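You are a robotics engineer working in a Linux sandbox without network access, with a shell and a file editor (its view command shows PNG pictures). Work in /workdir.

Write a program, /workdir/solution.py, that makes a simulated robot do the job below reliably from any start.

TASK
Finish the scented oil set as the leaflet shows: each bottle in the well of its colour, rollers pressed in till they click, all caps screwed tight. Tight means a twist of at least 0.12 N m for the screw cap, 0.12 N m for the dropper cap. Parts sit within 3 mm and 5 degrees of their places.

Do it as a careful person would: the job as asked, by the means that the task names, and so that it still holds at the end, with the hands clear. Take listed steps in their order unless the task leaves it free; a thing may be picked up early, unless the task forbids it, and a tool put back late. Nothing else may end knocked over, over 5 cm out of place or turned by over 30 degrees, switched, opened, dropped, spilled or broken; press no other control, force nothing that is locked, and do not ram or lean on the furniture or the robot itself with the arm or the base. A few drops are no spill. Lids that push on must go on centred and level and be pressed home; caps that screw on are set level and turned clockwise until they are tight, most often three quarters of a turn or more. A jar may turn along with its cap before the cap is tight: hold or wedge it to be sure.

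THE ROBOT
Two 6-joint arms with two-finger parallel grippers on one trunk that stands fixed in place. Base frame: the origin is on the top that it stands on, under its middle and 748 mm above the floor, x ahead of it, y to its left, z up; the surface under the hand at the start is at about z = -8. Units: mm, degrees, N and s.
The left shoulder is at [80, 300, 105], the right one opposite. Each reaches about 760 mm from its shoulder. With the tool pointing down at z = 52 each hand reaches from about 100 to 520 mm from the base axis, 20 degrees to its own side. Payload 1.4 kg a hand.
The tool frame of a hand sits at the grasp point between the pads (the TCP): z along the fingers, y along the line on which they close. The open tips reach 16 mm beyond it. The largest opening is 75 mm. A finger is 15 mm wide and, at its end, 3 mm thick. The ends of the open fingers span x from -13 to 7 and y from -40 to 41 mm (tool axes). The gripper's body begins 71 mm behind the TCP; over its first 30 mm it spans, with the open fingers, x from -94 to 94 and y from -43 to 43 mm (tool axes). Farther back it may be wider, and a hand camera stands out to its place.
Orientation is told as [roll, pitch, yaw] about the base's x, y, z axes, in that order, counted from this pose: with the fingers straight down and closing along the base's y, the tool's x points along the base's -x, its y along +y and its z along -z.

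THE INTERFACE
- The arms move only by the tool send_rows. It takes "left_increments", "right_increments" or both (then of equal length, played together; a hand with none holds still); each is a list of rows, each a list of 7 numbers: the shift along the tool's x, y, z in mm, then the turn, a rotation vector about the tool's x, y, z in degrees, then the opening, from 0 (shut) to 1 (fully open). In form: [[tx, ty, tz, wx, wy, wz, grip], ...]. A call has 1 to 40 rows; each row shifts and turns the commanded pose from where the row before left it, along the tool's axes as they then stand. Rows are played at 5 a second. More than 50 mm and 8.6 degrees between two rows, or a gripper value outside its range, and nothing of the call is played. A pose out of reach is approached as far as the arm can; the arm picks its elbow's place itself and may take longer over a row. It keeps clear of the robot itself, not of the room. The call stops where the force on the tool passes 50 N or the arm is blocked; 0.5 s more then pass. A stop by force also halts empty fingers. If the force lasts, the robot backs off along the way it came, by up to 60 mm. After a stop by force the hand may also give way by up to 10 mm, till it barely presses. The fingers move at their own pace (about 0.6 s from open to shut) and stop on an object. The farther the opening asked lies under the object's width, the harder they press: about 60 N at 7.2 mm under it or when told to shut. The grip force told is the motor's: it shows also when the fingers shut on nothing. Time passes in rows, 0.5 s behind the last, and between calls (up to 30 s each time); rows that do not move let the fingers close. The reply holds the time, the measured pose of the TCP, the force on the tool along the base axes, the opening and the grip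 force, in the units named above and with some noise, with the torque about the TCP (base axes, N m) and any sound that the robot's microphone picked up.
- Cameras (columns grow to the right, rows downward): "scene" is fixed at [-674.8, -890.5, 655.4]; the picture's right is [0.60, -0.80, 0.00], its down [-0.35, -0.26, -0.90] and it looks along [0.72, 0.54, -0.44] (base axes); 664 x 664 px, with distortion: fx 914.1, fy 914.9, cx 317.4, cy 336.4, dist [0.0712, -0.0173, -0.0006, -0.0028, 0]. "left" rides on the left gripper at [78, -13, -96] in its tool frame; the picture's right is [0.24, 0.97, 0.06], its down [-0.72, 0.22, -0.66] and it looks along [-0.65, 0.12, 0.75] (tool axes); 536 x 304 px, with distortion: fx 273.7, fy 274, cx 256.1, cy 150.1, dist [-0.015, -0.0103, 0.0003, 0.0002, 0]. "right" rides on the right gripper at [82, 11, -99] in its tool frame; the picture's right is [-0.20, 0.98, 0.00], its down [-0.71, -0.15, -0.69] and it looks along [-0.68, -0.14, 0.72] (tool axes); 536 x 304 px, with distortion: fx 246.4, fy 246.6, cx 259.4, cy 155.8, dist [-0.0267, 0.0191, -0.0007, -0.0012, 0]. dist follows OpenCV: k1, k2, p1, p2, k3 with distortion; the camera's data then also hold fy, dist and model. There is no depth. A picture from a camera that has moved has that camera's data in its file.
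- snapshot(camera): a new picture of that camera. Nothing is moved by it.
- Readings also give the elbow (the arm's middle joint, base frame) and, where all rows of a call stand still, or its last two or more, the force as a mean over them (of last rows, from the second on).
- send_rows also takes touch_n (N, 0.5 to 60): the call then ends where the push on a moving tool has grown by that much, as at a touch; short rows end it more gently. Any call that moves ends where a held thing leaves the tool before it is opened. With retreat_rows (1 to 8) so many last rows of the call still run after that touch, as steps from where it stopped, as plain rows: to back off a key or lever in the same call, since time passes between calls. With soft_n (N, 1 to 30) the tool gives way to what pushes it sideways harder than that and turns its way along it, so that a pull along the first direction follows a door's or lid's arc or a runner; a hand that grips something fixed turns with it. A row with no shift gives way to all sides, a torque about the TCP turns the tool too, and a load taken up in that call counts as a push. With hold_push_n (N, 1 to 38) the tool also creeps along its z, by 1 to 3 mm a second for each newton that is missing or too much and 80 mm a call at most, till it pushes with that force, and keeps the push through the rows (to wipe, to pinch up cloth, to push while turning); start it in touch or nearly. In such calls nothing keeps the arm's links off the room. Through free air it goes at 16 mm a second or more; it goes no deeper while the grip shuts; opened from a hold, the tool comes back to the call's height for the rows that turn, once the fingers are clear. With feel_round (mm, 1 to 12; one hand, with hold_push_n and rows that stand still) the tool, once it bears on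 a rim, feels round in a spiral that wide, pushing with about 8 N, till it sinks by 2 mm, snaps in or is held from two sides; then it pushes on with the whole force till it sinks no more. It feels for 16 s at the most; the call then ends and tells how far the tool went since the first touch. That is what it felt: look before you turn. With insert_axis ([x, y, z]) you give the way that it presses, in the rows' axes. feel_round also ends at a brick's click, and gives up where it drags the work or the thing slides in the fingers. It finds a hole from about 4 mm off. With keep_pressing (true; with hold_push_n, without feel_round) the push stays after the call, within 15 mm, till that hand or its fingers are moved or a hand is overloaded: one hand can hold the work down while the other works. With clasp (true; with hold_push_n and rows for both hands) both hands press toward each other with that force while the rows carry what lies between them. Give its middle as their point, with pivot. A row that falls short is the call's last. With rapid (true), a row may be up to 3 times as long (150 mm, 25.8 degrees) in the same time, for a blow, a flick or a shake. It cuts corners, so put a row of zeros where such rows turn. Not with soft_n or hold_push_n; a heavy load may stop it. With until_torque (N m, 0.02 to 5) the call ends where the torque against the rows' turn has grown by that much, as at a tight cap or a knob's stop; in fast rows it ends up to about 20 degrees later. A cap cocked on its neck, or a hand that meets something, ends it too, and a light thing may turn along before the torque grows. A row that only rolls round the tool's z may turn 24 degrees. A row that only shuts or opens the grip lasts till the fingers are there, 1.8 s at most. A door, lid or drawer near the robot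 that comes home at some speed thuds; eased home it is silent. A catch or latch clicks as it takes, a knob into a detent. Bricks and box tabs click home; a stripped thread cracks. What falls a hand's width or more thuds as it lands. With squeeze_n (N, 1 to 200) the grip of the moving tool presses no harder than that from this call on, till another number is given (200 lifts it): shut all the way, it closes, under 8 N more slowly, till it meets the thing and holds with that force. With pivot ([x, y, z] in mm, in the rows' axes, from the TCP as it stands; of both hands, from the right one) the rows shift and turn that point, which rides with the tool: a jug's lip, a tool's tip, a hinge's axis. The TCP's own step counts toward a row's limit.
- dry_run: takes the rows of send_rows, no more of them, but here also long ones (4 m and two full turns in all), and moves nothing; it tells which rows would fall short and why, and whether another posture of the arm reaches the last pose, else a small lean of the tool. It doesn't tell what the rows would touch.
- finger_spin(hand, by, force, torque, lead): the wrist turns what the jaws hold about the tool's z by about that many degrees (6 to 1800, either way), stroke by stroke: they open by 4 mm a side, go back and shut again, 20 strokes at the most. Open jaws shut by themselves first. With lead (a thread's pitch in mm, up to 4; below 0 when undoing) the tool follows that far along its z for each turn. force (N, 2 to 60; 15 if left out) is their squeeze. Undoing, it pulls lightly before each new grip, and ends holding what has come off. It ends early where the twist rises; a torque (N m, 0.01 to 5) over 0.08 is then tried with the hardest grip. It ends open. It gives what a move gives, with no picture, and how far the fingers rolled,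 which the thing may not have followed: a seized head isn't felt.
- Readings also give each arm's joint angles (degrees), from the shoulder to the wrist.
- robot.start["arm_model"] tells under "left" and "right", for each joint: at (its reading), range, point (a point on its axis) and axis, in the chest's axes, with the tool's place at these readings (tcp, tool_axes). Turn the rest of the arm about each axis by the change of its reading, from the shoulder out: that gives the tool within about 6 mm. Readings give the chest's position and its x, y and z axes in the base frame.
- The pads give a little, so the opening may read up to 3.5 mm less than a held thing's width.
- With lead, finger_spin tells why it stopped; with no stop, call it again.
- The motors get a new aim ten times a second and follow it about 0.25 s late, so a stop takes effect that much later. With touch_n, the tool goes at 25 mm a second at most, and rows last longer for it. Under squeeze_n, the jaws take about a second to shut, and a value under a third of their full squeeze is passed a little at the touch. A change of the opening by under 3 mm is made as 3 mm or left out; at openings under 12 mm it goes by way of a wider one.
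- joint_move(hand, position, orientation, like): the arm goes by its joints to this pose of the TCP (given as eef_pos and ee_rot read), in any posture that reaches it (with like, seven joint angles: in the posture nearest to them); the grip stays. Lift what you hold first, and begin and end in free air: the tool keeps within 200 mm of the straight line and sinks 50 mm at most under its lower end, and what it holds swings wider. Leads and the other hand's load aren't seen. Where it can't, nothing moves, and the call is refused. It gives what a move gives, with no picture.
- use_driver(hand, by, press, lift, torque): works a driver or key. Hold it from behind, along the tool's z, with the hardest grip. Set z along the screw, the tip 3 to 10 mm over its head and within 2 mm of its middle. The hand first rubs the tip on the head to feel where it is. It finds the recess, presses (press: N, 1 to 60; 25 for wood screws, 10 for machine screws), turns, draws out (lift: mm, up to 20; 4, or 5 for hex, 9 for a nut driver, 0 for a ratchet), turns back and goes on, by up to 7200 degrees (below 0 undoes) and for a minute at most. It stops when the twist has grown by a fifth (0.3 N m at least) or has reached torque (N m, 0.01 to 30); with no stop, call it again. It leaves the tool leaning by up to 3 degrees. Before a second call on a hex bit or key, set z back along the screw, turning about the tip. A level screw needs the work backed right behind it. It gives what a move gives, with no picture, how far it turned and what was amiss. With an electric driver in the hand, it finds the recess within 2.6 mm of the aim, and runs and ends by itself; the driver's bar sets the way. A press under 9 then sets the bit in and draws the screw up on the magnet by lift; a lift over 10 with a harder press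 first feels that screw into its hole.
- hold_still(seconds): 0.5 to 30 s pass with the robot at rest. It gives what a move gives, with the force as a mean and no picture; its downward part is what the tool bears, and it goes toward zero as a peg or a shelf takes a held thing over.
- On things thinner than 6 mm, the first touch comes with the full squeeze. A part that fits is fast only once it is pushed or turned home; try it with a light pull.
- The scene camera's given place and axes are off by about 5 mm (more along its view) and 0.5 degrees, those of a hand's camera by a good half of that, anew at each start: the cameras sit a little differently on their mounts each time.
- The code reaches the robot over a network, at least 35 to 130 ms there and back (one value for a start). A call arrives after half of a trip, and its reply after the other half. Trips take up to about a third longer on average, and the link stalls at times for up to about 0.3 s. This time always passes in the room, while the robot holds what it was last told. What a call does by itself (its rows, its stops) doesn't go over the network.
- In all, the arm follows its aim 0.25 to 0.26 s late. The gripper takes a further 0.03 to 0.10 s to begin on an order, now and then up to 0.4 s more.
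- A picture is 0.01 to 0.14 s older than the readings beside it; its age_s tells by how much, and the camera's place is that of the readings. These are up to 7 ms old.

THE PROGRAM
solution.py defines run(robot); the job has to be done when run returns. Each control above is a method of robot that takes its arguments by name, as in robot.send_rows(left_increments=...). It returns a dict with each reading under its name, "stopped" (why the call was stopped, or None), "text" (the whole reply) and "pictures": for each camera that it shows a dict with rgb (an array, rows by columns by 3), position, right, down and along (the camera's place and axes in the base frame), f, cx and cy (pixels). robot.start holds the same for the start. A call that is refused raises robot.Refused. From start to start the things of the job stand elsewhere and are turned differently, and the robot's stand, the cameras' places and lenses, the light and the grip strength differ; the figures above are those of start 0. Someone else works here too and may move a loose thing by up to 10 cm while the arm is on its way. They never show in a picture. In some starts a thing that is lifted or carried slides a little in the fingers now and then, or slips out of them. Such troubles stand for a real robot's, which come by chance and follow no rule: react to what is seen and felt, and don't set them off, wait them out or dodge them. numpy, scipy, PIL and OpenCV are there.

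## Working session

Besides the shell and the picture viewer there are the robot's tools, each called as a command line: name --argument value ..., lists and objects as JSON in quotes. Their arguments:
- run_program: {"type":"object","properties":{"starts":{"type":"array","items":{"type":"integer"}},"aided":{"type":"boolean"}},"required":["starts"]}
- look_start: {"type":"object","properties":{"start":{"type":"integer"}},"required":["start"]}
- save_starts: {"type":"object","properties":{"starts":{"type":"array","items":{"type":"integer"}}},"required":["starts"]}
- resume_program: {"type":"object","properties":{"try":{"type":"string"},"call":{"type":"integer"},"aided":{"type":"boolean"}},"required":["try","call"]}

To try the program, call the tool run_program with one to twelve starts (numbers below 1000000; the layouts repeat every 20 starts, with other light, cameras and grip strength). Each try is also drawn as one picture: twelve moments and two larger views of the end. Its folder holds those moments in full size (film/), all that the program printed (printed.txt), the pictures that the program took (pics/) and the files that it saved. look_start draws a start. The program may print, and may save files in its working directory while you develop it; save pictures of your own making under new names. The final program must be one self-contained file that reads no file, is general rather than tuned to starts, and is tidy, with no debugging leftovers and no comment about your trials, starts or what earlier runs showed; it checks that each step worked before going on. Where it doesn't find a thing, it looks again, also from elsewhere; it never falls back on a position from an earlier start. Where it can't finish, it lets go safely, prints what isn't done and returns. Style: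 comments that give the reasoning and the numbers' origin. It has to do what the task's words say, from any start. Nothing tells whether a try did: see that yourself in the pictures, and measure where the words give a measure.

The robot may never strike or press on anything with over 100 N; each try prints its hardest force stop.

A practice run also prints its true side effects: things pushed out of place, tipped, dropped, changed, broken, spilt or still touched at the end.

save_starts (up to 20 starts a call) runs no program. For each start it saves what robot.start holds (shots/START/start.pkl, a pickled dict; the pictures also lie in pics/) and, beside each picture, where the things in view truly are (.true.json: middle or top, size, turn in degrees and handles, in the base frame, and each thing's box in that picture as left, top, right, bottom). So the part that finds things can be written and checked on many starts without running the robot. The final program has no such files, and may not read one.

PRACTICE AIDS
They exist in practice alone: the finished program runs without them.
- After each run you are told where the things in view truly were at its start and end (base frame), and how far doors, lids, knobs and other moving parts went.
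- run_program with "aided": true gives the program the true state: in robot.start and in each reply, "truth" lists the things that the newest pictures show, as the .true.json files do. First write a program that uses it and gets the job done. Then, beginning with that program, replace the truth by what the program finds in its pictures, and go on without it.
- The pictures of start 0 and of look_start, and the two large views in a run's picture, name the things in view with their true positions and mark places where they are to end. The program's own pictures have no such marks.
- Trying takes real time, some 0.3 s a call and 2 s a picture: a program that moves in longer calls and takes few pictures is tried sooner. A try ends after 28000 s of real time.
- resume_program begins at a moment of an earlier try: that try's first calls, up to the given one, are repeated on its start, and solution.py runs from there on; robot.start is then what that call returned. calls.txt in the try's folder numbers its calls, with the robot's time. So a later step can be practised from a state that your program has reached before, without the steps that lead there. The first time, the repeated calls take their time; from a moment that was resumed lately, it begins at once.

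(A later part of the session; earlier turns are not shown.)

```bash
cd /workdir; cat src/d_world.py
```

```text
# ----------------------------------------------------------------------------------------
# Pictures, and the estimate of where everything is.
# ----------------------------------------------------------------------------------------
# Colours: hue with its leeway in degrees, then saturation and brightness (the table's is 1),
# each as the value that doesn't fit at all and the value that fits fully.
TINTS = {"dark": (0, 180, (-1, 0), (0.65, 0.42)), "black": (0, 180, (0.5, 0.3), (0.6, 0.45)),
         "white": (0, 180, (0.28, 0.16), (0.45, 0.65)), "warm": (35, 28, (0.2, 0.35), (0.2, 0.35)),
         "lavender": (268, 17, (0.12, 0.27), (0.25, 0.4)), "rose": (335, 17, (0.12, 0.27), (0.25, 0.4)),
         "mint": (138, 30, (0.12, 0.27), (0.25, 0.4)), "marigold": (30, 17, (0.12, 0.27), (0.25, 0.4))}


def ramp(value, zero, one):
    return np.clip((value - zero) / (one - zero), 0, 1)


def pixels_at(image, uv):
    flat = uv.reshape(-1, uv.shape[-2], 2).astype(np.float32)
    found = cv2.remap(image, flat, None, cv2.INTER_LINEAR, borderMode=cv2.BORDER_REPLICATE)
    return found.reshape(uv.shape[:-1] + image.shape[2:])


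def kept_awhile(method):
    """A property that is stored for the last few pictures only, as it takes megabytes."""
    return property(functools.lru_cache(2)(method))


class View:
    """One picture of a hand camera, with the readings of both arms at that moment."""

    def __init__(self, hand, picture, postures):
        self.hand, self.postures, self.rgb = hand, postures, picture["rgb"]
        self.focal = np.array([picture["f"], picture.get("fy", picture["f"])])
        self.centre = np.array([picture["cx"], picture["cy"]])
        self.distortion = picture.get("dist", np.zeros(5))
        self.size = np.array(self.rgb.shape[1::-1])
        self.pose = None  # the camera's place, set by World
        self.hands = []  # the grippers as they stood, for what they hide

    @property
    def eye(self):
        return self.pose[:3, 3]

    @kept_awhile
    def image(self):
        """Colours as shares of the table's, which takes out the light and the camera's cast.
        The table is the brighter part of what is smooth and nearly grey."""
        image = cv2.GaussianBlur(self.rgb.astype(np.float32), (0, 0), 0.7)
        small = image[::4, ::4].reshape(-1, 3)
        small = small[small.min(1) > 0.55 * small.max(1)]
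        level = small.mean(1)
        return image / np.median(small[level >= 0.7 * np.percentile(level, 90)], 0)

    @kept_awhile
    def slopes(self):
        return [cv2.Sobel(self.image, -1, *order, scale=1 / 8) for order in ((1, 0), (0, 1))]

    @property
    def busy(self):
        return cv2.magnitude(*(cv2.cvtColor(slope, cv2.COLOR_RGB2GRAY) for slope in self.slopes))

    def edge_maps(self):
        """For eight directions across an edge, how much each pixel looks like one (0 to 255)."""
        maps = []
        for angle in np.arange(8) * np.pi / 8:
            strength = edge_strength(*self.slopes, np.cos(angle), np.sin(angle))
            crest = strength / (cv2.dilate(strength, np.ones((3, 3))) + 1e-6)
            maps.append(255 * crest ** 2 * strength ** 2 / (strength ** 2 + 0.025 ** 2))
        return np.array(maps, np.uint8)

    def tints(self):
        return cv2.cvtColor(cv2.convertScaleAbs(self.image, alpha=160), cv2.COLOR_RGB2HSV_FULL)

    def colour(self, name):
        """How well each pixel fits a colour (0 to 255)."""
        hue, leeway, saturation, brightness = TINTS[name]
        levels = np.arange(256)
        fits = np.dstack([ramp(np.abs((levels * 360 / 256 - hue + 180) % 360 - 180), leeway + 15, leeway),
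                          ramp(levels / 255, *saturation), 255 * ramp(levels / 160, *brightness)])
        return functools.reduce(np.multiply, cv2.split(cv2.LUT(self.tints, fits.astype(np.float32))))

    def project(self, points):
        """Pixel places of points, and whether they are inside the picture."""
        local = apply(inv(self.pose), points)
        x, y = np.moveaxis(local[..., :2] / np.maximum(local[..., 2:], 1), -1, 0)
        k1, k2, p1, p2, k3 = self.distortion
        r2 = np.minimum(x * x + y * y, 3)  # the lens model folds back outside the picture
        bulge = 1 + r2 * (k1 + r2 * (k2 + r2 * k3))
        uv = np.stack([x * bulge + 2 * p1 * x * y + p2 * (r2 + 2 * x * x),
                       y * bulge + 2 * p2 * x * y + p1 * (r2 + 2 * y * y)], -1)
        uv = uv * self.focal + self.centre
        return uv, (local[..., 2] > 20) & (r2 < 3) & np.all((uv > 3) & (uv < self.size - 4), -1)

    def rays(self, uv):
        """Unit vectors from the camera through pixel places."""
        flat = cv2.undistortPoints(((uv - self.centre) / self.focal)[:, None], np.eye(3), np.array(self.distortion))
        return unit(np.insert(flat[:, 0], 2, 1, axis=1)) @ self.pose[:3, :3].T

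    def across(self, points, directions):
        """Pixel places of edge points, and unit vectors across the edges."""
        uv = self.project(points)[0]
        along = unit(self.project(points + 0.1 * directions)[0] - uv)
        return uv, along[:, ::-1] * [1, -1]

    def find_edges(self, uv, across, reach):
        """How far across from each place the picture has an edge, and how clear it is."""
        steps = np.arange(-reach - 0.5, reach + 0.6, 0.5)
        places = uv[:, None] + steps[:, None] * across[:, None]
        strength = edge_strength(*(pixels_at(s, places) for s in self.slopes),
                                 across[:, 0, None, None], across[:, 1, None, None])
        before, here, after = strength[:, :-2], strength[:, 1:-1], strength[:, 2:]
        crest = (here > before) & (here >= after)
        best = (crest * np.sqrt(here) * np.exp(-(steps[1:-1] / reach) ** 2)).argmax(1)
        before, here, after, crest = (a[np.arange(len(uv)), best] for a in (before, here, after, crest))
        fine = 0.25 * (after - before) / np.maximum(2 * here - before - after, 1e-6)
        return steps[best + 1] + crest * fine, crest * ramp(here, 0.012, 0.04)


def edge_strength(slope_x, slope_y, cos, sin):
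    """The change of colour across a direction, less that along it."""
    cos, sin = np.float32(cos), np.float32(sin)
    across, along = slope_x * cos + slope_y * sin, slope_y * cos - slope_x * sin
    return np.sqrt(np.maximum((across * across - 2 * along * along) @ np.ones(3, np.float32), 0))


class Thing:
    """Something on the table or, with a carrier, in that hand. Its pose is the anchor,
    nudged by six numbers of the estimate."""

    def __init__(self, kind, slot):
        self.kind, self.slot, self.shape = kind, slot, SHAPES[kind]
        self.anchor = self.carrier = None


# What lies between the motors' readings and the truth: (usual value, spread) of each term.
ARM_ERRORS = {
    "base": ([0, 0, 1, 0, -1.2, 0], [4, 4, 6, 0.3, 0.5, 0.3]),  # against the table's top, z = 0
    "zero": (0, [1, 0.6, 0.6, 2.5, 2, 2.5]),  # of each joint, degrees
    "gain": (0, 0.0015),
    "sag": ([0, 0.06, 0.045, 0.41, 0.82, 0.82], [0, 0.03, 0.03, 0.15, 0.25, 0]),  # degrees a N m
    "play": ([0.14, 0.03, 0.02, 0.03, 0.03, 0.05], 0.025),  # a link trails its motor
    "mount": (0, [2.3, 2.3, 4, 0.25, 0.25, 0.2]),  # of the camera
    "slack": (0, [0.06, 0.05, 0.05, 0.06, 0.06, 0.08]),  # the rest, new with each posture
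}


class World:
    """A Kalman filter over the arms' errors, the set's scale and the poses of all things.

    The hands are some degrees off their readings, and the parts need a fraction of a
    millimetre. So every picture is fitted with the edges of the known shapes, which
    corrects the arm and the things together.
    """

    def __init__(self, start):
        self.x, self.cov = np.zeros(0), np.zeros((0, 0))
        self.scale_slot = self.reserve([1.0], [0.05])
        self.slots = {hand: {name: self.reserve(np.zeros(6) + usual, np.zeros(6) + spread)
                             for name, (usual, spread) in ARM_ERRORS.items()} for hand in SIDE}
        self.usual, self.first_doubt = self.x.copy(), np.diag(self.cov).copy()
        self.mounts, self.postures, self.things = {}, {}, []
        self.fixtures = list(ROBOT_BASE)  # what is only in the way: shapes and their poses
        self.table = np.full(MAP.shape[:2], 999.0)  # each place's distance from the free part's end
        for hand in SIDE:
            picture = start["pictures"][hand]
            camera = shift(*picture["position"])
            axes = np.stack([picture[name] for name in ("right", "down", "along")], 1)
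            camera[:3, :3] = Rotation.from_matrix(axes).as_matrix()
            self.mounts[hand] = inv(read_tool(start, hand)) @ camera

    def reserve(self, values, spreads):
        slot = np.arange(len(values)) + len(self.x)
        self.x = np.append(self.x, values)
        self.cov = np.pad(self.cov, (0, len(values)))
        self.cov[slot, slot] = np.square(spreads)
        return slot

    @property
    def scale(self):
        return self.x[self.scale_slot[0]]

    def add(self, kind):
        self.things.append(Thing(kind, self.reserve(np.zeros(6), np.zeros(6))))
        return self.things[-1]

    def put(self, thing, pose, spread, carrier=None):
        """Start afresh on a thing. Pose and spread are in the table's or the carrier's axes."""
        thing.anchor, thing.carrier = pose, carrier
        self.x[thing.slot] = self.cov[thing.slot] = self.cov[:, thing.slot] = 0
        root = np.kron(np.eye(2), pose[:3, :3].T) * spread
        self.cov[np.ix_(thing.slot, thing.slot)] = root @ root.T

    def pin(self, thing):
        """Measure all else from this thing, by taking its pose as exact."""
        shared = self.cov[:, thing.slot]
        self.cov -= shared @ np.linalg.pinv(shared[thing.slot], 1e-9) @ shared.T

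    @contextlib.contextmanager
    def reconsidering(self):
        """To go over the same pictures again, now from close to the answer: the estimate is
        doubted as at first, and at the end its head start is taken out of the result."""
        count = len(self.usual)
        head_start = (self.x[:count] - self.usual) / (self.first_doubt + 1e-12)
        self.cov[:count] = self.cov[:, :count] = 0
        self.cov[:count, :count] = np.diag(self.first_doubt)
        yield
        self.x -= self.cov[:, :count] @ head_start

    def known(self):
        return [thing for thing in self.things if thing.anchor is not None]

    def set_posture(self, hand, posture):
        """Take an arm's new readings. The farther it went, the less of its slack is known."""
        old, self.postures[hand] = self.postures.get(hand, posture), posture
        slot = self.slots[hand]["slack"]
        kept = np.exp(-np.abs(posture.q - old.q).max() / 15) * np.where(posture.way == old.way, 1, 0.8)
        self.x[slot] *= kept
        self.cov[slot] *= kept[:, None]
        self.cov[:, slot] *= kept
        self.cov[slot, slot] += (1 - kept ** 2) * np.square(ARM_ERRORS["slack"][1])

    def joint_errors(self, hand, q, way, x):
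        term = {name: x[..., slot] for name, slot in self.slots[hand].items()}
        return (term["zero"] + term["slack"] + term["gain"] * (q - [0, 10, 90, 60, 90, 0])
                + term["sag"] * weight_torques(hand, q) - term["play"] * way)

    def base(self, hand, x):
        foot = shift(*shoulder(hand)[:2])
        return foot @ nudge(x[..., self.slots[hand]["base"]]) @ inv(foot)

    def frames(self, hand, q=None, x=None):
        """Where the links truly are, at these readings or at the present ones."""
        x, posture = self.x if x is None else x, self.postures[hand]
        q, base = posture.q if q is None else q, self.base(hand, x)
        return [base @ frame for frame in links(hand, q + self.joint_errors(hand, q, posture.way, x))]

    def tool(self, hand, x=None):
        return self.frames(hand, x=x)[-1]

    def joints(self, hand, tool):
        """The readings at which the tool is truly at this pose."""
        true = joints_for(hand, inv(self.base(hand, self.x)) @ tool)
        q = true - self.x[self.slots[hand]["zero"]]
        return true - self.joint_errors(hand, q, self.postures[hand].way, self.x)

    def mount(self, hand, x=None):
        return self.mounts[hand] @ nudge((self.x if x is None else x)[..., self.slots[hand]["mount"]])

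    def camera(self, hand, x=None):
        return self.tool(hand, x=x) @ self.mount(hand, x)

    def own_pose(self, thing, x=None):
        return thing.anchor @ nudge((self.x if x is None else x)[..., thing.slot])

    def pose(self, thing, x=None):
        pose = self.own_pose(thing, x)
        return self.tool(thing.carrier, x=x) @ pose if thing.carrier else pose

    def middle(self, thing):
        return apply(self.sized(self.pose(thing)), MIDDLE[thing.kind] * Z)

    def sized(self, pose, x=None):
        """A pose that also brings a shape to the set's scale."""
        scale = (self.x if x is None else x)[..., self.scale_slot, None]
        return pose * (scale * [1, 1, 1, 0] + [0, 0, 0, 1])

    def gripper(self, hand, x=None):
        """Shapes and poses of two fingers and the rest of the gripper."""
        tool, half = self.tool(hand, x=x), self.postures[hand].width / 2
        return [(SHAPES["finger+"], tool @ shift(y=half)), (SHAPES["finger-"], tool @ shift(y=-half)),
                (SHAPES["palm"], tool)]

    def bodies(self, without=()):
        return self.fixtures + [(thing.shape, self.sized(self.pose(thing)))
                            for thing in self.known() if thing not in without]

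    def enter(self, view):
        """Go to the moment of a picture."""
        for hand, posture in view.postures.items():
            self.set_posture(hand, posture)
        view.pose = self.camera(view.hand)
        view.hands = self.gripper("left") + self.gripper("right")

    def doubt(self, view, thing):
        """By how many millimetres a thing may be off where the camera expects it."""
        spread = np.sqrt(np.abs(np.diag(self.cov))) + 1e-9
        trials = self.x + np.vstack([0 * spread, np.diag(spread)])
        places = (inv(self.camera(view.hand, trials)) @ self.pose(thing, trials))[:, :3, 3]
        slopes = (places[1:] - places[0]) / spread[:, None]
        return np.sqrt(np.trace(slopes.T @ self.cov @ slopes))

    def fit(self, view, found, reaches=(3, 3, 2, 1.5)):
        """Correct the estimate by the edges of things. `found` gives for each thing the pose at
        which a search saw it, or None. Returns the share of each one's edges that fit."""
        targets = [(thing.shape, lambda x, thing=thing: self.sized(self.pose(thing, x), x),
                    self.bodies([thing]) + view.hands, pose) for thing, pose in found.items()]
        return self.fit_shapes(view, targets, reaches)

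    def fit_fingers(self, view):
        """The fingers show how the camera sits on the hand."""
        self.enter(view)
        parts, view.hands, targets = self.gripper(view.hand), [], []
        for k in (0, 1):
            (shape, pose), others = parts[k], [parts[1 - k], parts[2]]
            found = match([view], shape, pose[None], others, 12, 0.5, view.pose[:3, :2].T)
            targets.append((shape, lambda x, k=k: self.gripper(view.hand, x)[k][1], others, found.pose))
        return self.fit_shapes(view, targets, (4, 4, 3, 2, 1.5))

    def fit_shapes(self, view, targets, reaches):
        prior, count = self.x.copy(), len(self.x)
        step = 1e-3 * np.sqrt(np.abs(np.diag(self.cov))) + 1e-9
        trials = prior + np.vstack([np.zeros(count), np.diag(step)])
        to_camera = inv(self.camera(view.hand, trials))
        changes = [to_camera @ place(trials) for _, place, _, _ in targets]
        changes = [(c[1:, :3] - c[0, :3]).reshape(count, 12) / step[:, None] for c in changes]
        for round_, reach in enumerate(reaches):
            normal, pull, shares = np.zeros((count, count)), np.zeros(count), []
            for (shape, place, others, found_at), change in zip(targets, changes):
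                slopes, offsets, clear = self.edge_rows(view, shape, place(self.x), others, change,
                                                        reach, None if round_ else found_at)
                shares.append(np.mean(np.sqrt(clear) * (np.abs(offsets) < 1)) if len(clear) > 8 else np.nan)
                if found_at is None or round_:
                    clear = clear / (1 + (offsets / (0.4 * reach)) ** 2) ** 2
                # Neighbouring edge points share their errors: all of a thing's count as 25 at most.
                weights = clear / 0.4 ** 2 * min(0.5, 25 / (clear.sum() + 1e-6))
                normal += slopes.T @ (weights[:, None] * slopes)
                pull += slopes.T @ (weights * offsets)
            cov = np.linalg.solve(np.eye(count) + self.cov @ normal, self.cov)
            pull += normal @ (self.x - prior)
            self.x = prior + cov @ pull
            view.pose = self.camera(view.hand)
        self.cov = (cov + cov.T) / 2
        self.surprise = (self.x - prior) @ (pull - normal @ (self.x - prior))
        self.enter(view)
        return shares

    def edge_rows(self, view, shape, pose, others, change, reach, found_at):
        """For a shape's visible edge points: how each would move with the estimate, and how
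        far off the picture shows it."""
        edges, shown = visible_edges(view, shape, pose, others)
        own = edges[shown, :3]
        if len(own) < 4:
            return np.zeros((0, len(self.x))), np.zeros(0), np.zeros(0)
        uv, across = view.across(apply(pose, own), edges[shown, 3:] @ pose[:3, :3].T)
        if found_at is None:
            offsets, clear = view.find_edges(uv, across, reach)
        else:
            offsets = np.sum(across * (view.project(apply(found_at, own))[0] - uv), 1)
            clear = np.ones(len(uv))
        local = apply(inv(view.pose) @ pose, own)
        sideways = across * view.focal / local[:, 2:]
        moves = np.hstack([sideways, -np.sum(sideways * local[:, :2], 1)[:, None] / local[:, 2:]])
        lever = np.hstack([own, np.ones((len(own), 1))])
        self.last = (shown, moves, uv, across)  # DEV
        return (moves[:, :, None] * lever[:, None]).reshape(-1, 12) @ change.T, offsets, clear


def hidden(eye, points, bodies, margin=1.5):
    """Whether any of the bodies lies between the eye and each point."""
    rays, covered = unit(points - eye), np.zeros(len(points), bool)
    for shape, pose in bodies:
        centre = apply(pose, shape.bounds.centre) - eye
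        passes = centre @ centre - np.maximum(rays @ centre, 0) ** 2
        near = ~covered & (passes < (1.15 * shape.bounds.radius + margin) ** 2)
        if near.any():
            back = inv(pose)
            covered[near] = shape.hides(apply(back, eye), apply(back, points[near]), margin)
    return covered


def in_sight(view, shape, pose, own, others, wanted=True):
    """Which of a shape's own points the picture shows, at one pose or at each of several."""
    eye, points = apply(inv(pose), view.eye), apply(pose, own)
    shown = wanted & view.project(points)[1]
    if shown.any():
        shown &= ~shape.hides(eye[..., None, :], own, -0.55)
        shown[shown] = ~hidden(view.eye, points[shown], others)
    return shown


def visible_edges(view, shape, pose, others, every=1):
    eye = apply(inv(pose), view.eye)
    edges, exists = shape.edges(eye)
    edges, exists = edges[..., ::every, :], exists[..., ::every]
    broadside = np.abs(np.sum(unit(edges[..., :3] - eye[..., None, :]) * edges[..., 3:], -1)) < 0.95
    return edges, in_sight(view, shape, pose, edges[..., :3], others, exists & broadside)


Match = collections.namedtuple("Match", "score pose edges colour count")


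def match(views, shape, poses, others, reach, step, axes=(X, Y), every=1):
    """Try each pose, shifted along two axes, against the edges and colours of the pictures."""
    steps = step * np.arange(-round(reach / step), round(reach / step) + 1)
    shifts = np.stack(grid(steps, steps)).astype(np.float32)
    names = ["edges", *shape.spots]
    sums = {name: np.zeros((len(poses), shifts.shape[1])) for name in names}
    counts = {name: np.zeros((len(poses), 1)) for name in names}
    for view, name in itertools.product(views, names):
        if name == "edges":
            edges, shown = visible_edges(view, shape, poses, others + view.hands, every)
            points = apply(poses, edges[..., :3])[shown]
            directions = (edges[..., 3:] @ np.swapaxes(poses[:, :3, :3], 1, 2))[shown]
            uv, across = view.across(points, directions)
            maps, layer = view.edge_maps, np.round(heading(across) / 22.5).astype(int) % 8
        else:
            shown = in_sight(view, shape, poses, shape.spots[name], others + view.hands)
            points = apply(poses, shape.spots[name])[shown]
            uv = view.project(points)[0]
            maps, layer = view.colour(name), np.zeros(len(uv), int)
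        moves = np.stack([view.project(points + axis)[0] - uv for axis in axes], -1)
        u, v = (np.clip(moves[:, k].astype(np.float32) @ shifts + (uv[:, k, None] + 0.5).astype(np.float32),
                        0, view.size[k] - 1).astype(np.int32) for k in (0, 1))
        values = maps.ravel()[(layer[:, None] * view.size[1] + v) * view.size[0] + u]
        owner = np.arange(len(poses))[:, None] == np.nonzero(shown)[0]
        sums[name] += owner.astype(np.float32) @ values / 255
        counts[name] += shown.sum(1, keepdims=True)
    edges = sums["edges"] / (counts["edges"] + 8)  # a few points can fit by chance
    colour = np.ones_like(edges)
    for name in shape.spots:
        colour *= (sums[name] + 2.4) / (counts[name] + 3)  # what is unseen counts as 0.8
    score = edges * np.sqrt(colour)
    best = np.unravel_index(score.argmax(), score.shape)
    pose = shift(*(shifts[:, best[1]] @ np.array(axes))) @ poses[best[0]]
    return Match(score[best], pose, edges[best], colour[best], counts["edges"][best[0], 0])
```

```bash
cd /workdir; cat src/e_find.py src/f_rig.py
```

```text
# ----------------------------------------------------------------------------------------
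# Finding things whose place isn't known yet.
# ----------------------------------------------------------------------------------------
CELL = 3.0  # mm, of the map of the table that the arms can reach
MAP = np.stack(np.meshgrid(np.arange(-90, 750, CELL), np.arange(-810, 810, CELL), [0.0],
                           indexing="ij"), -1)[:, :, 0]
# How things show on the map: their colour, its height over the table and its width.
LOOKS = {"table": ("white", 0, 0), "holder": ("warm", 16, 45), "roller": ("white", 8, 15),
         "cap": ("warm", 12, 21), "dropper": ("black", 12, 21), **{name: (name, 30, 24) for name in COLOURS}}


def on_map(values, points):
    cells = np.round((points - MAP[0, 0])[..., :2] / CELL).astype(int)
    return values[tuple(np.moveaxis(np.clip(cells, 0, np.subtract(values.shape, 1)), -1, 0))]


def from_above(view, image, height):
    """A picture laid flat on the map, as if all that it shows were at this height."""
    uv, inside = view.project(MAP + height * Z)
    return pixels_at(image, uv).astype(np.float32), inside


def peaks(score, count, apart):
    """The places of the map's best scores."""
    size = 2 * int(apart / CELL) + 1
    rows, columns = np.nonzero((score == cv2.dilate(score, np.ones((size, size)))) & (score > 0))
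    order = np.argsort(-score[rows, columns])[:count]
    return [(score[cell], MAP[cell]) for cell in zip(rows[order], columns[order])]


def rigid(pose):
    return pose / np.append(norm(pose[:3, :3].T), 1)


def variants(kind, pose, yaws, sizes=(1.0,)):
    """A pose turned about the vertical through the thing's middle, and resized."""
    here = shift(*apply(pose, MIDDLE[kind] * Z))
    return np.concatenate([here @ turn("z", yaws) @ inv(here) @ pose @ np.diag([size] * 3 + [1])
                           for size in sizes])


def find_rack(view):
    """The rack shows as four dark wells in a row, in wood, with its labels toward the robot."""
    level, inside = from_above(view, view.image.mean(2), D["rh"])
    wood = cv2.blur(from_above(view, view.colour("warm"), D["rh"])[0], (19, 19)) / 255
    around = cv2.morphologyEx(level, cv2.MORPH_CLOSE, np.ones((17, 17)))
    wells = cv2.blur(ramp(level / (around + 1e-3), 0.85, 0.6) * inside, (7, 7)) * ramp(wood, 0.2, 0.5)
    guesses = []
    for yaw, size in zip(*grid(np.arange(-60, 61, 3), np.arange(0.88, 1.15, 0.045))):
        pose = turn("z", yaw) @ np.diag([size] * 3 + [1])
        offsets = apply(pose, [(D["wx"], k * D["wp"], 0) for k in (-1.5, -0.5, 0.5, 1.5)])
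        score = np.prod([np.roll(wells, -np.round(o[:2] / CELL).astype(int), (0, 1)) for o in offsets], 0)
        cell = np.unravel_index(score.argmax(), score.shape)
        guesses.append((score[cell], shift(*MAP[cell]) @ pose))
    score, pose = max(guesses, key=lambda guess: guess[0])
    if score < 0.02:
        return None
    poses = variants("rack", pose, np.arange(-3, 3.1), np.arange(0.955, 1.05, 0.015))
    return match([view], SHAPES["rack"], poses, ROBOT_BASE, 8, 1.0, every=3)


def surface_points(views):
    """Points in space, from features that two pictures share."""
    sift, features, points = cv2.SIFT_create(500, contrastThreshold=0.02), [], []
    for view in views:
        keys, looks = sift.detectAndCompute(cv2.cvtColor(view.rgb, cv2.COLOR_RGB2GRAY), None)
        if len(keys) > 1:
            rays = view.rays(np.array([key.pt for key in keys]))
            free = ~hidden(view.eye, view.eye + 900 * rays, view.hands, 6)
            features.append((view.eye, rays[free], unit(looks[free])))
    for (a, rays_a, looks_a), (b, rays_b, looks_b) in itertools.combinations(features, 2):
        i, j = np.nonzero(looks_a @ looks_b.T > 0.93)
        normal = np.cross(rays_a[i], rays_b[j]) + 1e-9
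        depth = np.sum(np.cross(b - a, rays_b[j]) * normal, 1) / norm(normal) ** 2
        meet = (np.abs(unit(normal) @ (b - a)) < 2.5) & (norm(normal) > 0.15) & (depth > 150) & (depth < 800)
        points.append(a + (depth[:, None] * rays_a[i])[meet])
    points = np.vstack(points)
    points = points[(points[:, 0] > 150) & (points[:, 2] > 35) & (points[:, 2] < 330)]
    return points[KDTree(points).query_ball_point(points, 12, return_length=True) > 3]


def find_leaflet(views):
    """The leaflet is a board that leans away from the robot: the plane with the most features.
    Returns the bodies to keep off: the board with all under it, or none."""
    points, boards = surface_points(views), []
    for yaw, lean in zip(*grid(np.arange(-60, 61, 1.5), np.arange(15, 50, 1.5))):
        axes = turn("z", yaw) @ turn("y", lean)
        counts, levels = np.histogram(points @ axes[:3, 0], np.arange(100, 800, 3.0))
        counts = np.convolve(counts, [1, 2, 1], "same")
        boards.append((counts.max(), axes @ shift(levels[counts.argmax()] + 1.5)))
    count, pose = max(boards, key=lambda board: board[0])
    if count < 60:
        return []
    local = apply(inv(pose), points)
    along = np.sort(local[np.abs(local[:, 0]) < 5, 1])
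    along = max(np.split(along, 1 + np.nonzero(np.diff(along) > 70)[0]), key=len)
    sides = np.percentile(along, [0.5, 99.5]) + [-40, 40]  # its margins are blank
    foot = -pose[2, 3] / pose[2, 2]
    face = apply(pose, np.stack(grid([-4], sides, [foot, foot + 360]), 1))
    return [(Shape(Solid(np.vstack([face, face * [1, 1, 0]]))), np.eye(4))]


def table_maps(views, bodies, kinds):
    """How much each place looks like each kind of thing, on average over the pictures that
    show it with none of the bodies in the way. The steeper a picture sees it, the more it counts."""
    sums = np.zeros((len(kinds), *MAP.shape[:2], 2), np.float32)
    for view in views:
        columns, rows = (np.arange(1.5, size, 4) for size in view.size)
        rays = view.rays(np.stack(grid(rows, columns)[::-1], 1))
        ends = view.eye + rays * view.pose[2, 3] / np.maximum(-rays[:, 2:], 0.1)
        free = ~hidden(view.eye, ends, bodies, 1.5 + view.eye[2] / 150) & ~hidden(view.eye, ends, view.hands, 4)
        free = cv2.resize(free.reshape(len(rows), -1).astype(np.float32), view.size) > 0.95
        steep = unit(view.eye - MAP)[..., 2:] ** 4
        places = {height: view.project(MAP + height * Z) for height in {LOOKS[kind][1] for kind in kinds}}
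        for total, kind in zip(sums, kinds):
            uv, inside = places[LOOKS[kind][1]]
            both = np.dstack([telltale(kind, view) * free, free]).astype(np.float32)
            total += steep * inside[..., None] * pixels_at(both, uv)
    return dict(zip(kinds, sums[..., 0] / (sums[..., 1] + 0.05)))


def telltale(kind, view):
    fit = view.colour(LOOKS[kind][0]) / 255
    if kind == "table":
        return ndimage.binary_erosion((fit > 0.5) & (view.busy < 0.02), iterations=2, border_value=1)
    if kind == "roller":  # a crest of brightness, some mm wide, that falls off to every side
        size = 2.7 * view.focal[0] / view.eye[2]
        level = cv2.GaussianBlur(np.log(view.image.min(2) + 0.1), (0, 0), size)
        xx, yy, xy = (cv2.Sobel(level, -1, *order, scale=size ** 2 / 4) for order in ((2, 0), (0, 2), (1, 1)))
        bulge = -(xx + yy) / 2 - np.hypot((xx - yy) / 2, xy)
        return fit * ramp(bulge - 0.4 * size * np.hypot(*np.gradient(level)), 0.004, 0.03)
    return fit


def free_table(plain, rack, bodies):
    """Each place's distance from the end of the table's free part: from jars, wall and floor,
    which are wide patches that don't look plain and aren't explained by known bodies."""
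    bare = plain > 0.45
    for shape, pose in bodies:
        bare |= shape.solids[0].gap(apply(inv(pose), MAP + Z)) < 25
    local = apply(inv(rack), MAP)
    bare |= (np.abs(local[..., 0]) < 140) & (np.abs(local[..., 1] + 110) < 290)  # round rack and holder
    for hand in SIDE:
        bare |= norm((MAP - shoulder(hand))[..., :2]) < 125  # the arm can't see its own foot
    inside = ndimage.distance_transform_edt(ndimage.distance_transform_edt(~bare, CELL) < 36, CELL) > 43
    pieces = ndimage.label(inside)[0]
    inside = pieces == on_map(pieces, rack[:3, 3])
    return ndimage.distance_transform_edt(inside, CELL) - ndimage.distance_transform_edt(~inside, CELL) - 10


def resting_poses(kind, step):
    """The ways in which a thing can rest with its middle over the origin, at scale 1."""
    corners = SHAPES[kind].bounds.corners
    yaws = np.arange(0, 360, step)
    if kind == "holder":
        return turn("z", np.arange(-60, 61, step / 4))
    lying = turn("z", yaws) @ shift(z=corners[:, 0].max()) @ turn("y", 90) @ shift(z=-MIDDLE[kind])
    if kind == "dropper":
        return lying
    standing = turn("z", yaws[yaws < (90 if kind in COLOURS else 1)]) @ shift(z=-corners[:, 2].min())
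    upturned = [shift(z=corners[:, 2].max()) @ turn("y", 180)] if kind == "cap" else []
    return np.array([*lying, *standing, *upturned])


def shaded_roller(eye, points, pose):
    """How bright a roller and the table round it look, from the eye through each point. Light
    comes from above, the steel ball is darker, and the roller keeps light off the table."""
    ground = eye + (points - eye) * eye[2] / (eye[2] - points[..., 2:])
    level, nearest = 0.85, np.zeros(points.shape[:-1])
    for radius, z in ((8.3, 5), (5, -4.5)):
        centre = apply(pose, z * Z)
        level = level * (1 - 0.6 * np.minimum(radius ** 2 * centre[2] / norm(ground - centre) ** 3, 1))
    for solid, paleness in zip(SHAPES["roller"].solids, (1, 1, 0.7)):
        enters, leaves = solid.passage(apply(inv(pose), eye), apply(inv(pose), ground), 0)
        surface, upward = leaves.min(-1), (solid.planes[:, :3] @ pose[2, :3])[leaves.argmin(-1)]
        front = surface > np.maximum(enters, nearest)
        level[front], nearest[front] = paleness * (0.74 + 0.24 * upward[front]), surface[front]
    return level


def match_shading(views, poses, bodies, reach, cell):
    """A roller is white on white, and its edges can be too faint to search by. So its shading
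    is correlated with the pictures, which are laid flat at its height for that."""
    def detail(level, valid):
        both = np.dstack([np.log(level + 0.1) * valid, valid + 1e-6]).astype(np.float32)
        fine, coarse = (cv2.GaussianBlur(both, (0, 0), blur) for blur in (1.15, 5 / cell))
        return 0.2 * np.tanh(5 * (fine[..., 0] / fine[..., 1] - coarse[..., 0] / coarse[..., 1])) * valid

    def sums(patch, weights):
        return cv2.matchTemplate(patch.astype(np.float32), weights.astype(np.float32), cv2.TM_CCORR)

    centre, border = apply(poses[0], MIDDLE["roller"] * Z), round(reach / cell)
    half = round(21 / cell) + border
    plane = centre + cell * np.moveaxis(np.mgrid[-half:half + 1, -half:half + 1, :1], 0, -1)[:, :, 0]
    inner, middles = (plane[cut:-cut, cut:-cut] for cut in (border, half - border))
    scores = np.zeros((len(poses), *middles.shape[:2]))
    for view in views:
        uv, free = view.project(plane)
        free[free] = ~hidden(view.eye, (plane + 7 * unit(plane - view.eye))[free], bodies + view.hands, 2.5)
        patch = detail(pixels_at(view.image, uv).min(2), free)
        window = ramp(norm(np.cross(inner - centre, unit(view.eye - centre))), 20, 14)
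        energy = sums(patch ** 2 + 0.01 ** 2, window)  # with a floor for the grain
        for score, pose in zip(scores, poses):
            expected = detail(shaded_roller(view.eye, inner, pose), np.ones_like(window))
            own_energy = sums(0.85 + 0.15 * free, window * expected ** 2)
            score += sums(patch, window * expected) / np.sqrt(energy * own_energy) / len(views)
    scores *= room_at(middles, bodies) > 4
    best = np.unravel_index(scores.argmax(), scores.shape)
    return Match(max(scores[best], 0) ** 2, shift(*middles[best[1:]] - centre) @ poses[best[0]], 0, 0, 0)


def best_pose(views, kind, poses, bodies, reach, step):
    """Search by shifting the poses over the table, first coarsely and then finely."""
    if kind == "roller":
        return match_shading(views, poses, bodies, reach, 0.75 * step)
    rough = match(views, SHAPES[kind], poses, bodies, reach, step, every=3)
    return match(views, SHAPES[kind], variants(kind, rough.pose, np.arange(-8, 9, 2)), bodies, 3, 0.6)


def best_views(views, point, bodies, count):
    """The nearest and steepest pictures that show all round a point."""
    around = point + circle(11, 0, 4)

    def worth(view):
        shown = view.project(around)[1] & ~hidden(view.eye, around, bodies + view.hands)
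        return shown.mean() ** 2 * view.pose[2, 3] / norm(view.eye - point) ** 3

    ranked = sorted(zip(map(worth, views), range(len(views))), reverse=True)
    return [views[k] for value, k in ranked[:count] if value > 0]


def guesses(world, kind, views, count):
    """Where such a thing may be, apart from those that are known: the best guesses first."""
    bodies, (_, height, width) = world.bodies(), LOOKS[kind]
    likely = table_maps(views, bodies, [kind])[kind]
    spot, around = (cv2.GaussianBlur(likely, (0, 0), share * width / CELL) for share in (0.3, 0.9))
    vacant = (room_at(MAP + height * Z, bodies) > 3) & (world.table > -45)
    poses, found = world.sized(np.eye(4)) @ resting_poses(kind, 30 if kind == "roller" else 12), []
    reach, step = (75, 3) if kind == "holder" else (0.45 * height + 4.5, 1.7)
    for strength, seed in peaks((spot - around - 0.005) * vacant, count, width):
        shown_in = best_views(views, seed + (height + 6) * Z, bodies, 4)
        guess = best_pose(shown_in, kind, shift(*seed) @ poses, bodies, reach, step)
        found.append((guess.score * strength ** 0.35, guess))
    return [guess for _, guess in sorted(found, key=lambda pair: -pair[0])]


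# ----------------------------------------------------------------------------------------
# Moving the arms among the things. For this an arm is a cloud of balls (x, y, z, radius).
# ----------------------------------------------------------------------------------------
def row_of_balls(a, b, radius, pitch):
    count = int(norm(np.subtract(b, a)) / pitch) + 2
    return np.linspace([*a, radius], [*b, radius], count)


# A finger with its pad at y = 0, in rows: z, half its thickness, and where its slanted edge is.
FINGER_BALLS = np.vstack([row_of_balls((7.3 - half, half, z), (edge + half, half, z), half, 3 + 1.5 * half)
                          for z, half, edge in ((14, 1.5, -3.5), (9.5, 1.8, -7.5), (4, 2.2, -12.5),
                                                (-3, 2.7, -19), (-11, 3.3, -26), (-20, 5, -35),
                                                (-30, 7, -46), (-41, 10, -62), (-55, 12, -95))])
PALM_BALLS = np.vstack([np.stack(grid([-80, -60, -40, -20, 2], [-42, -21, 0, 21, 42], [-72], [17]), 1),
                        row_of_balls((-44, 0, -105), (-44, 0, -185), 39, 30), [(-76, 0, -98, 25)]])
LINK_BALLS = [np.array([(10, 0, 0, 65)]), row_of_balls((0, 0, 50), (0, 0, UPPER_ARM), 52, 45),
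              row_of_balls((20, 0, 55), (*FOREARM[:1], 0, FOREARM[1]), 46, 45),
              np.array([(0, 0, 0, 54), (45, 0, -25, 44), (55, 0, -WRIST_DROP, 49)])]
JOINT_SETS = np.array(list(itertools.product((0, 1), repeat=6)))
SCATTER = 0.1  # degrees by which a joint that moves misses its mark
ROOM = 18  # mm to keep from things on the way, as the arm cuts corners


def mirrored(hand, q):
    """A posture of the right arm, for either arm."""
    return np.array(q, float) if hand == "right" else np.multiply(q, [-1, 1, 1, 1, -1, -1]) + [0, 0, 0, 0, 180.0, 0]


def carried(pose, balls):
    centres = apply(pose, balls[:, :3])
    return np.concatenate([centres, np.broadcast_to(balls[:, 3:], centres.shape[:-1] + (1,))], -1)


def gap_to_bodies(balls, bodies, most=40.0):
    """For each cloud of balls, its least distance from the bodies, up to a limit."""
    gaps = np.full(balls.shape[:-1], float(most))
    centres, radii = balls[..., :3], balls[..., 3]
    low, high = (centres - radii[..., None]).min((0, 1)), (centres + radii[..., None]).max((0, 1))
    for shape, pose in bodies:
        corners = apply(pose, shape.bounds.corners)
        if np.any(corners.min(0) > high + most) or np.any(corners.max(0) < low - most):
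            continue
        outside = np.maximum(corners.min(0) - centres, centres - corners.max(0)).max(-1)
        near = outside - radii < gaps
        own = apply(inv(pose), centres[near])
        gap = np.min([solid.gap(own) for solid in shape.solids], 0) * norm(pose[:3, 0])
        gaps[near] = np.minimum(gaps[near], gap - radii[near])
    return gaps.min(-1)


def room_at(points, bodies, most=40.0):
    return gap_to_bodies(np.insert(points, 3, 0, axis=-1).reshape(-1, 1, 4), bodies, most).reshape(points.shape[:-1])


def gap_between(balls, others):
    a, b = balls[..., :3], np.swapaxes(others[..., :3], -1, -2)
    apart = np.sqrt(np.sum(a * a, -1, keepdims=True) + np.sum(b * b, -2, keepdims=True) - 2 * a @ b)
    return (apart - balls[..., None, 3] - others[..., None, :, 3]).min((-1, -2))


class Rig:
    """Both arms with their cameras, and what is known of the room."""

    def __init__(self, robot):
        self.robot, self.world = robot, World(robot.start)
        self.arms = {hand: Arm(robot, hand, self.world.set_posture) for hand in SIDE}

    def look(self, hand):
        view = View(hand, self.robot.snapshot(camera=hand)["pictures"][hand], dict(self.world.postures))
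        self.world.enter(view)
        return view

    def catch_up(self):
        """Return to the present after going over older pictures."""
        for arm in self.arms.values():
            arm.report()

    def load(self, hand):
        return next((thing for thing in self.world.known() if thing.carrier == hand), None)

    def hand_balls(self, hand, width):
        """The gripper and its camera, in the tool's axes."""
        camera = apply(self.world.mount(hand), -13 * Z)
        finger = FINGER_BALLS + [0, width / 2, 0, 0]
        return np.vstack([finger, finger * [1, -1, 1, 1], PALM_BALLS, [(*camera, 28)],
                          row_of_balls((0, 0, -125), camera, 13, 25)])

    def arm_balls(self, hand, q, width, load=None):
        """The balls of the arm's near links, and of all beyond the elbow."""
        frames, held = self.world.frames(hand, q), [self.hand_balls(hand, width)]
        for solid in load.shape.solids if load else []:
            ends = apply(self.world.sized(self.world.own_pose(load)), np.outer(np.sort(solid.corners[:, 2])[[0, -1]], Z))
            held.append(row_of_balls(*ends, norm(solid.corners[:, :2]).max(), 8))
        clouds = [carried(frame, balls) for frame, balls in zip(frames[:4] + frames[5:], LINK_BALLS + [np.vstack(held)])]
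        return np.concatenate(clouds[:2], -2), clouds[2], np.concatenate(clouds[3:], -2)

    def clearance(self, hand, q, width=None, without=(), load=None, table=0.0):
        """For each posture, how far the arm stays from the table, the things and the robot."""
        if len(q) > 100:  # in batches, for memory's sake
            return np.concatenate([self.clearance(hand, half, width, without, load, table) for half in np.array_split(q, 2)])
        other = self.arms[OTHER[hand]]
        near, forearm, far = self.arm_balls(hand, q, self.arms[hand].width if width is None else width, load)
        outer = np.concatenate([forearm, far], -2)
        theirs = np.vstack(self.arm_balls(other.hand, other.q, other.width, self.load(other.hand)))
        theirs, own = theirs[(theirs[:, 3] > 8) | (np.arange(len(theirs)) % 3 == 0)], np.concatenate([near, outer], -2)
        own = own[:, (own[0, :, 3] > 20) | (np.arange(own.shape[1]) % 3 == 0)]
        loads = [thing for thing in self.world.known() if thing.carrier]
        # Ahead, whatever ends the free table may be a jar, and those are up to 160 mm tall.
        unexplored = np.max([on_map(self.world.table, outer[..., :3]) + 20, outer[..., 2] - 160, 450 - outer[..., 0]], 0)
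        return np.min([gap_to_bodies(outer, self.world.bodies([*without, *loads])),
                       (np.minimum(outer[..., 2] - table, unexplored) - outer[..., 3]).min(-1),
                       gap_between(far, near) + 10, gap_between(own, theirs) - 10], 0)

    def route(self, hand, goal):
        """The shortest free way to a posture: straight, or by postures that are higher."""
        ends = np.array([self.arms[hand].q, goal])
        end_gaps = self.clearance(hand, ends, load=self.load(hand))

        def is_free(q):
            # Where an end of the way is close to something, the way may be so near that end.
            needed = (end_gaps - 3 + 0.5 * norm(q[:, None] - ends)).min(1)
            return self.clearance(hand, q, load=self.load(hand)) >= np.minimum(ROOM, needed)

        @functools.cache
        def leg_is_free(a, b):
            return is_free(np.linspace(stops[a], stops[b], int(lengths[a, b] / 2.5))).all()

        between = np.linspace(*ends, 5)
        raised = joints_for(hand, shift(z=[30, 70, 130])[:, None] @ links(hand, between)[-1]).reshape(-1, 6)
        high = [(swing, *fold, *wrist, q[5]) for q in between[::2] for swing in (q[0], q[0] / 3)
                for fold in ((-15, 105), (5, 85)) for wrist in (q[3:5], (60, 90))]
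        stops = np.clip(np.vstack([raised[np.isfinite(raised).all(1)], high]), JOINT_LOW, JOINT_HIGH)
        stops = np.vstack([ends, stops[is_free(stops)]])
        lengths = norm(stops[:, None] - stops) + 10
        while True:
            before, way = dijkstra(lengths, indices=0, return_predecessors=True)[1], [1]
            if before[1] < 0:
                raise NoWay(f"no free way for the {hand} arm")
            while way[0]:
                way.insert(0, before[way[0]])
            blocked = next((leg for leg in zip(way, way[1:]) if not leg_is_free(*leg)), None)
            if not blocked:
                return list(stops[way[1:]])
            lengths[blocked] = np.inf

    def go(self, hand, q):
        self.arms[hand].follow(self.route(hand, q) + [q])

    def park(self, hand):
        q = mirrored(hand, [-40, -25, 110, 70, 90, 0])
        if norm(q - self.arms[hand].q) > 5:
            self.go(hand, q)

    def nearest_posture(self, hand, tool):
        """The posture for a tool pose. Where the wrist can't bend that far, the tool leans outward."""
        q = self.world.joints(hand, tool)
        for _ in range(6):
            over = np.nan_to_num(np.maximum(q[..., 3] - JOINT_HIGH[3] + 0.5, 0))
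            hinge = shift(*np.moveaxis(tool[..., :3, 3], -1, 0)) @ turn("z", q[..., 0])
            tool = hinge @ turn("y", -0.55 * over) @ inv(hinge) @ tool
            q = self.world.joints(hand, tool)
        if np.min(joint_room(q)) < -3:
            raise NoWay(f"out of the {hand} arm's reach")
        return q

    def slide(self, hand, tool, step=8.0, **options):
        """Take the tool straight to a pose, by so many millimetres or degrees a row."""
        start = self.world.tool(hand)
        way = as_six(inv(start) @ tool)
        shares = np.linspace(0, 1, int(norm(way) / step) + 2)[1:]
        path = self.nearest_posture(hand, start @ nudge(np.outer(shares, way)))
        self.arms[hand].follow(list(path), **options)

    def settle(self, hand, tool, tolerance, point=(0, 0, 0), tries=10):
        """Bring a point of the tool within a tolerance (x, y, z and turns about these) of where
        this pose has it. Each joint that moves adds scatter, so only those worth it are moved."""
        arm = self.arms[hand]
        for tries_left in range(tries, -1, -1):
            now = self.world.tool(hand)
            error = np.append(apply(tool, point) - apply(now, point), as_six(tool @ inv(now))[3:]) / tolerance
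            if norm(error) < 1 or not tries_left:
                log("  settle", tries - tries_left, error * tolerance)  # DEV
                return norm(error)
            effect = np.hstack([levers(hand, arm.q, point) * RAD, joint_axes(links(hand, arm.q))[1]]) / tolerance
            effects = effect.T * JOINT_SETS[1:, None]
            steps = np.linalg.pinv(effects, 1e-3) @ error
            left = norm((effects @ steps[..., None])[..., 0] - error) ** 2 + SCATTER ** 2 * np.sum(effects ** 2, (1, 2))
            arm.follow([arm.q + steps[left.argmin()]], learn=True)

    def viewpoints(self, hand, target, distances, slants):
        """Postures that show a point a little above the middle of the picture, beyond the
        fingers, and the camera's places. `slants` are angles of the sight from the vertical."""
        around, slant, roll, distance = grid(np.arange(0, 360, 20), slants, np.arange(0, 360, 30), distances)
        cameras = (shift(*target) @ turn("z", around) @ turn("x", 180 + slant) @ turn("z", roll)
                   @ shift(z=-distance) @ turn("x", -15))
        q = self.world.joints(hand, cameras @ inv(self.world.mount(hand)))
        good = joint_room(q) > 3
        return q[good], cameras[good, :3, 3]

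    def go_to_best(self, hand, q, merits, headroom=0.0, room=ROOM):
        """Go to the best of the postures that is free. Returns whether there was one."""
        ranked = q[np.argsort(-merits)[:np.isfinite(merits).sum()]]
        for first in range(0, min(len(ranked), 900), 30):
            batch = ranked[first:first + 30]
            for posture in batch[self.clearance(hand, batch, table=headroom) > room][:1]:
                with contextlib.suppress(NoWay):
                    self.go(hand, posture)
                    return True
        return False
```

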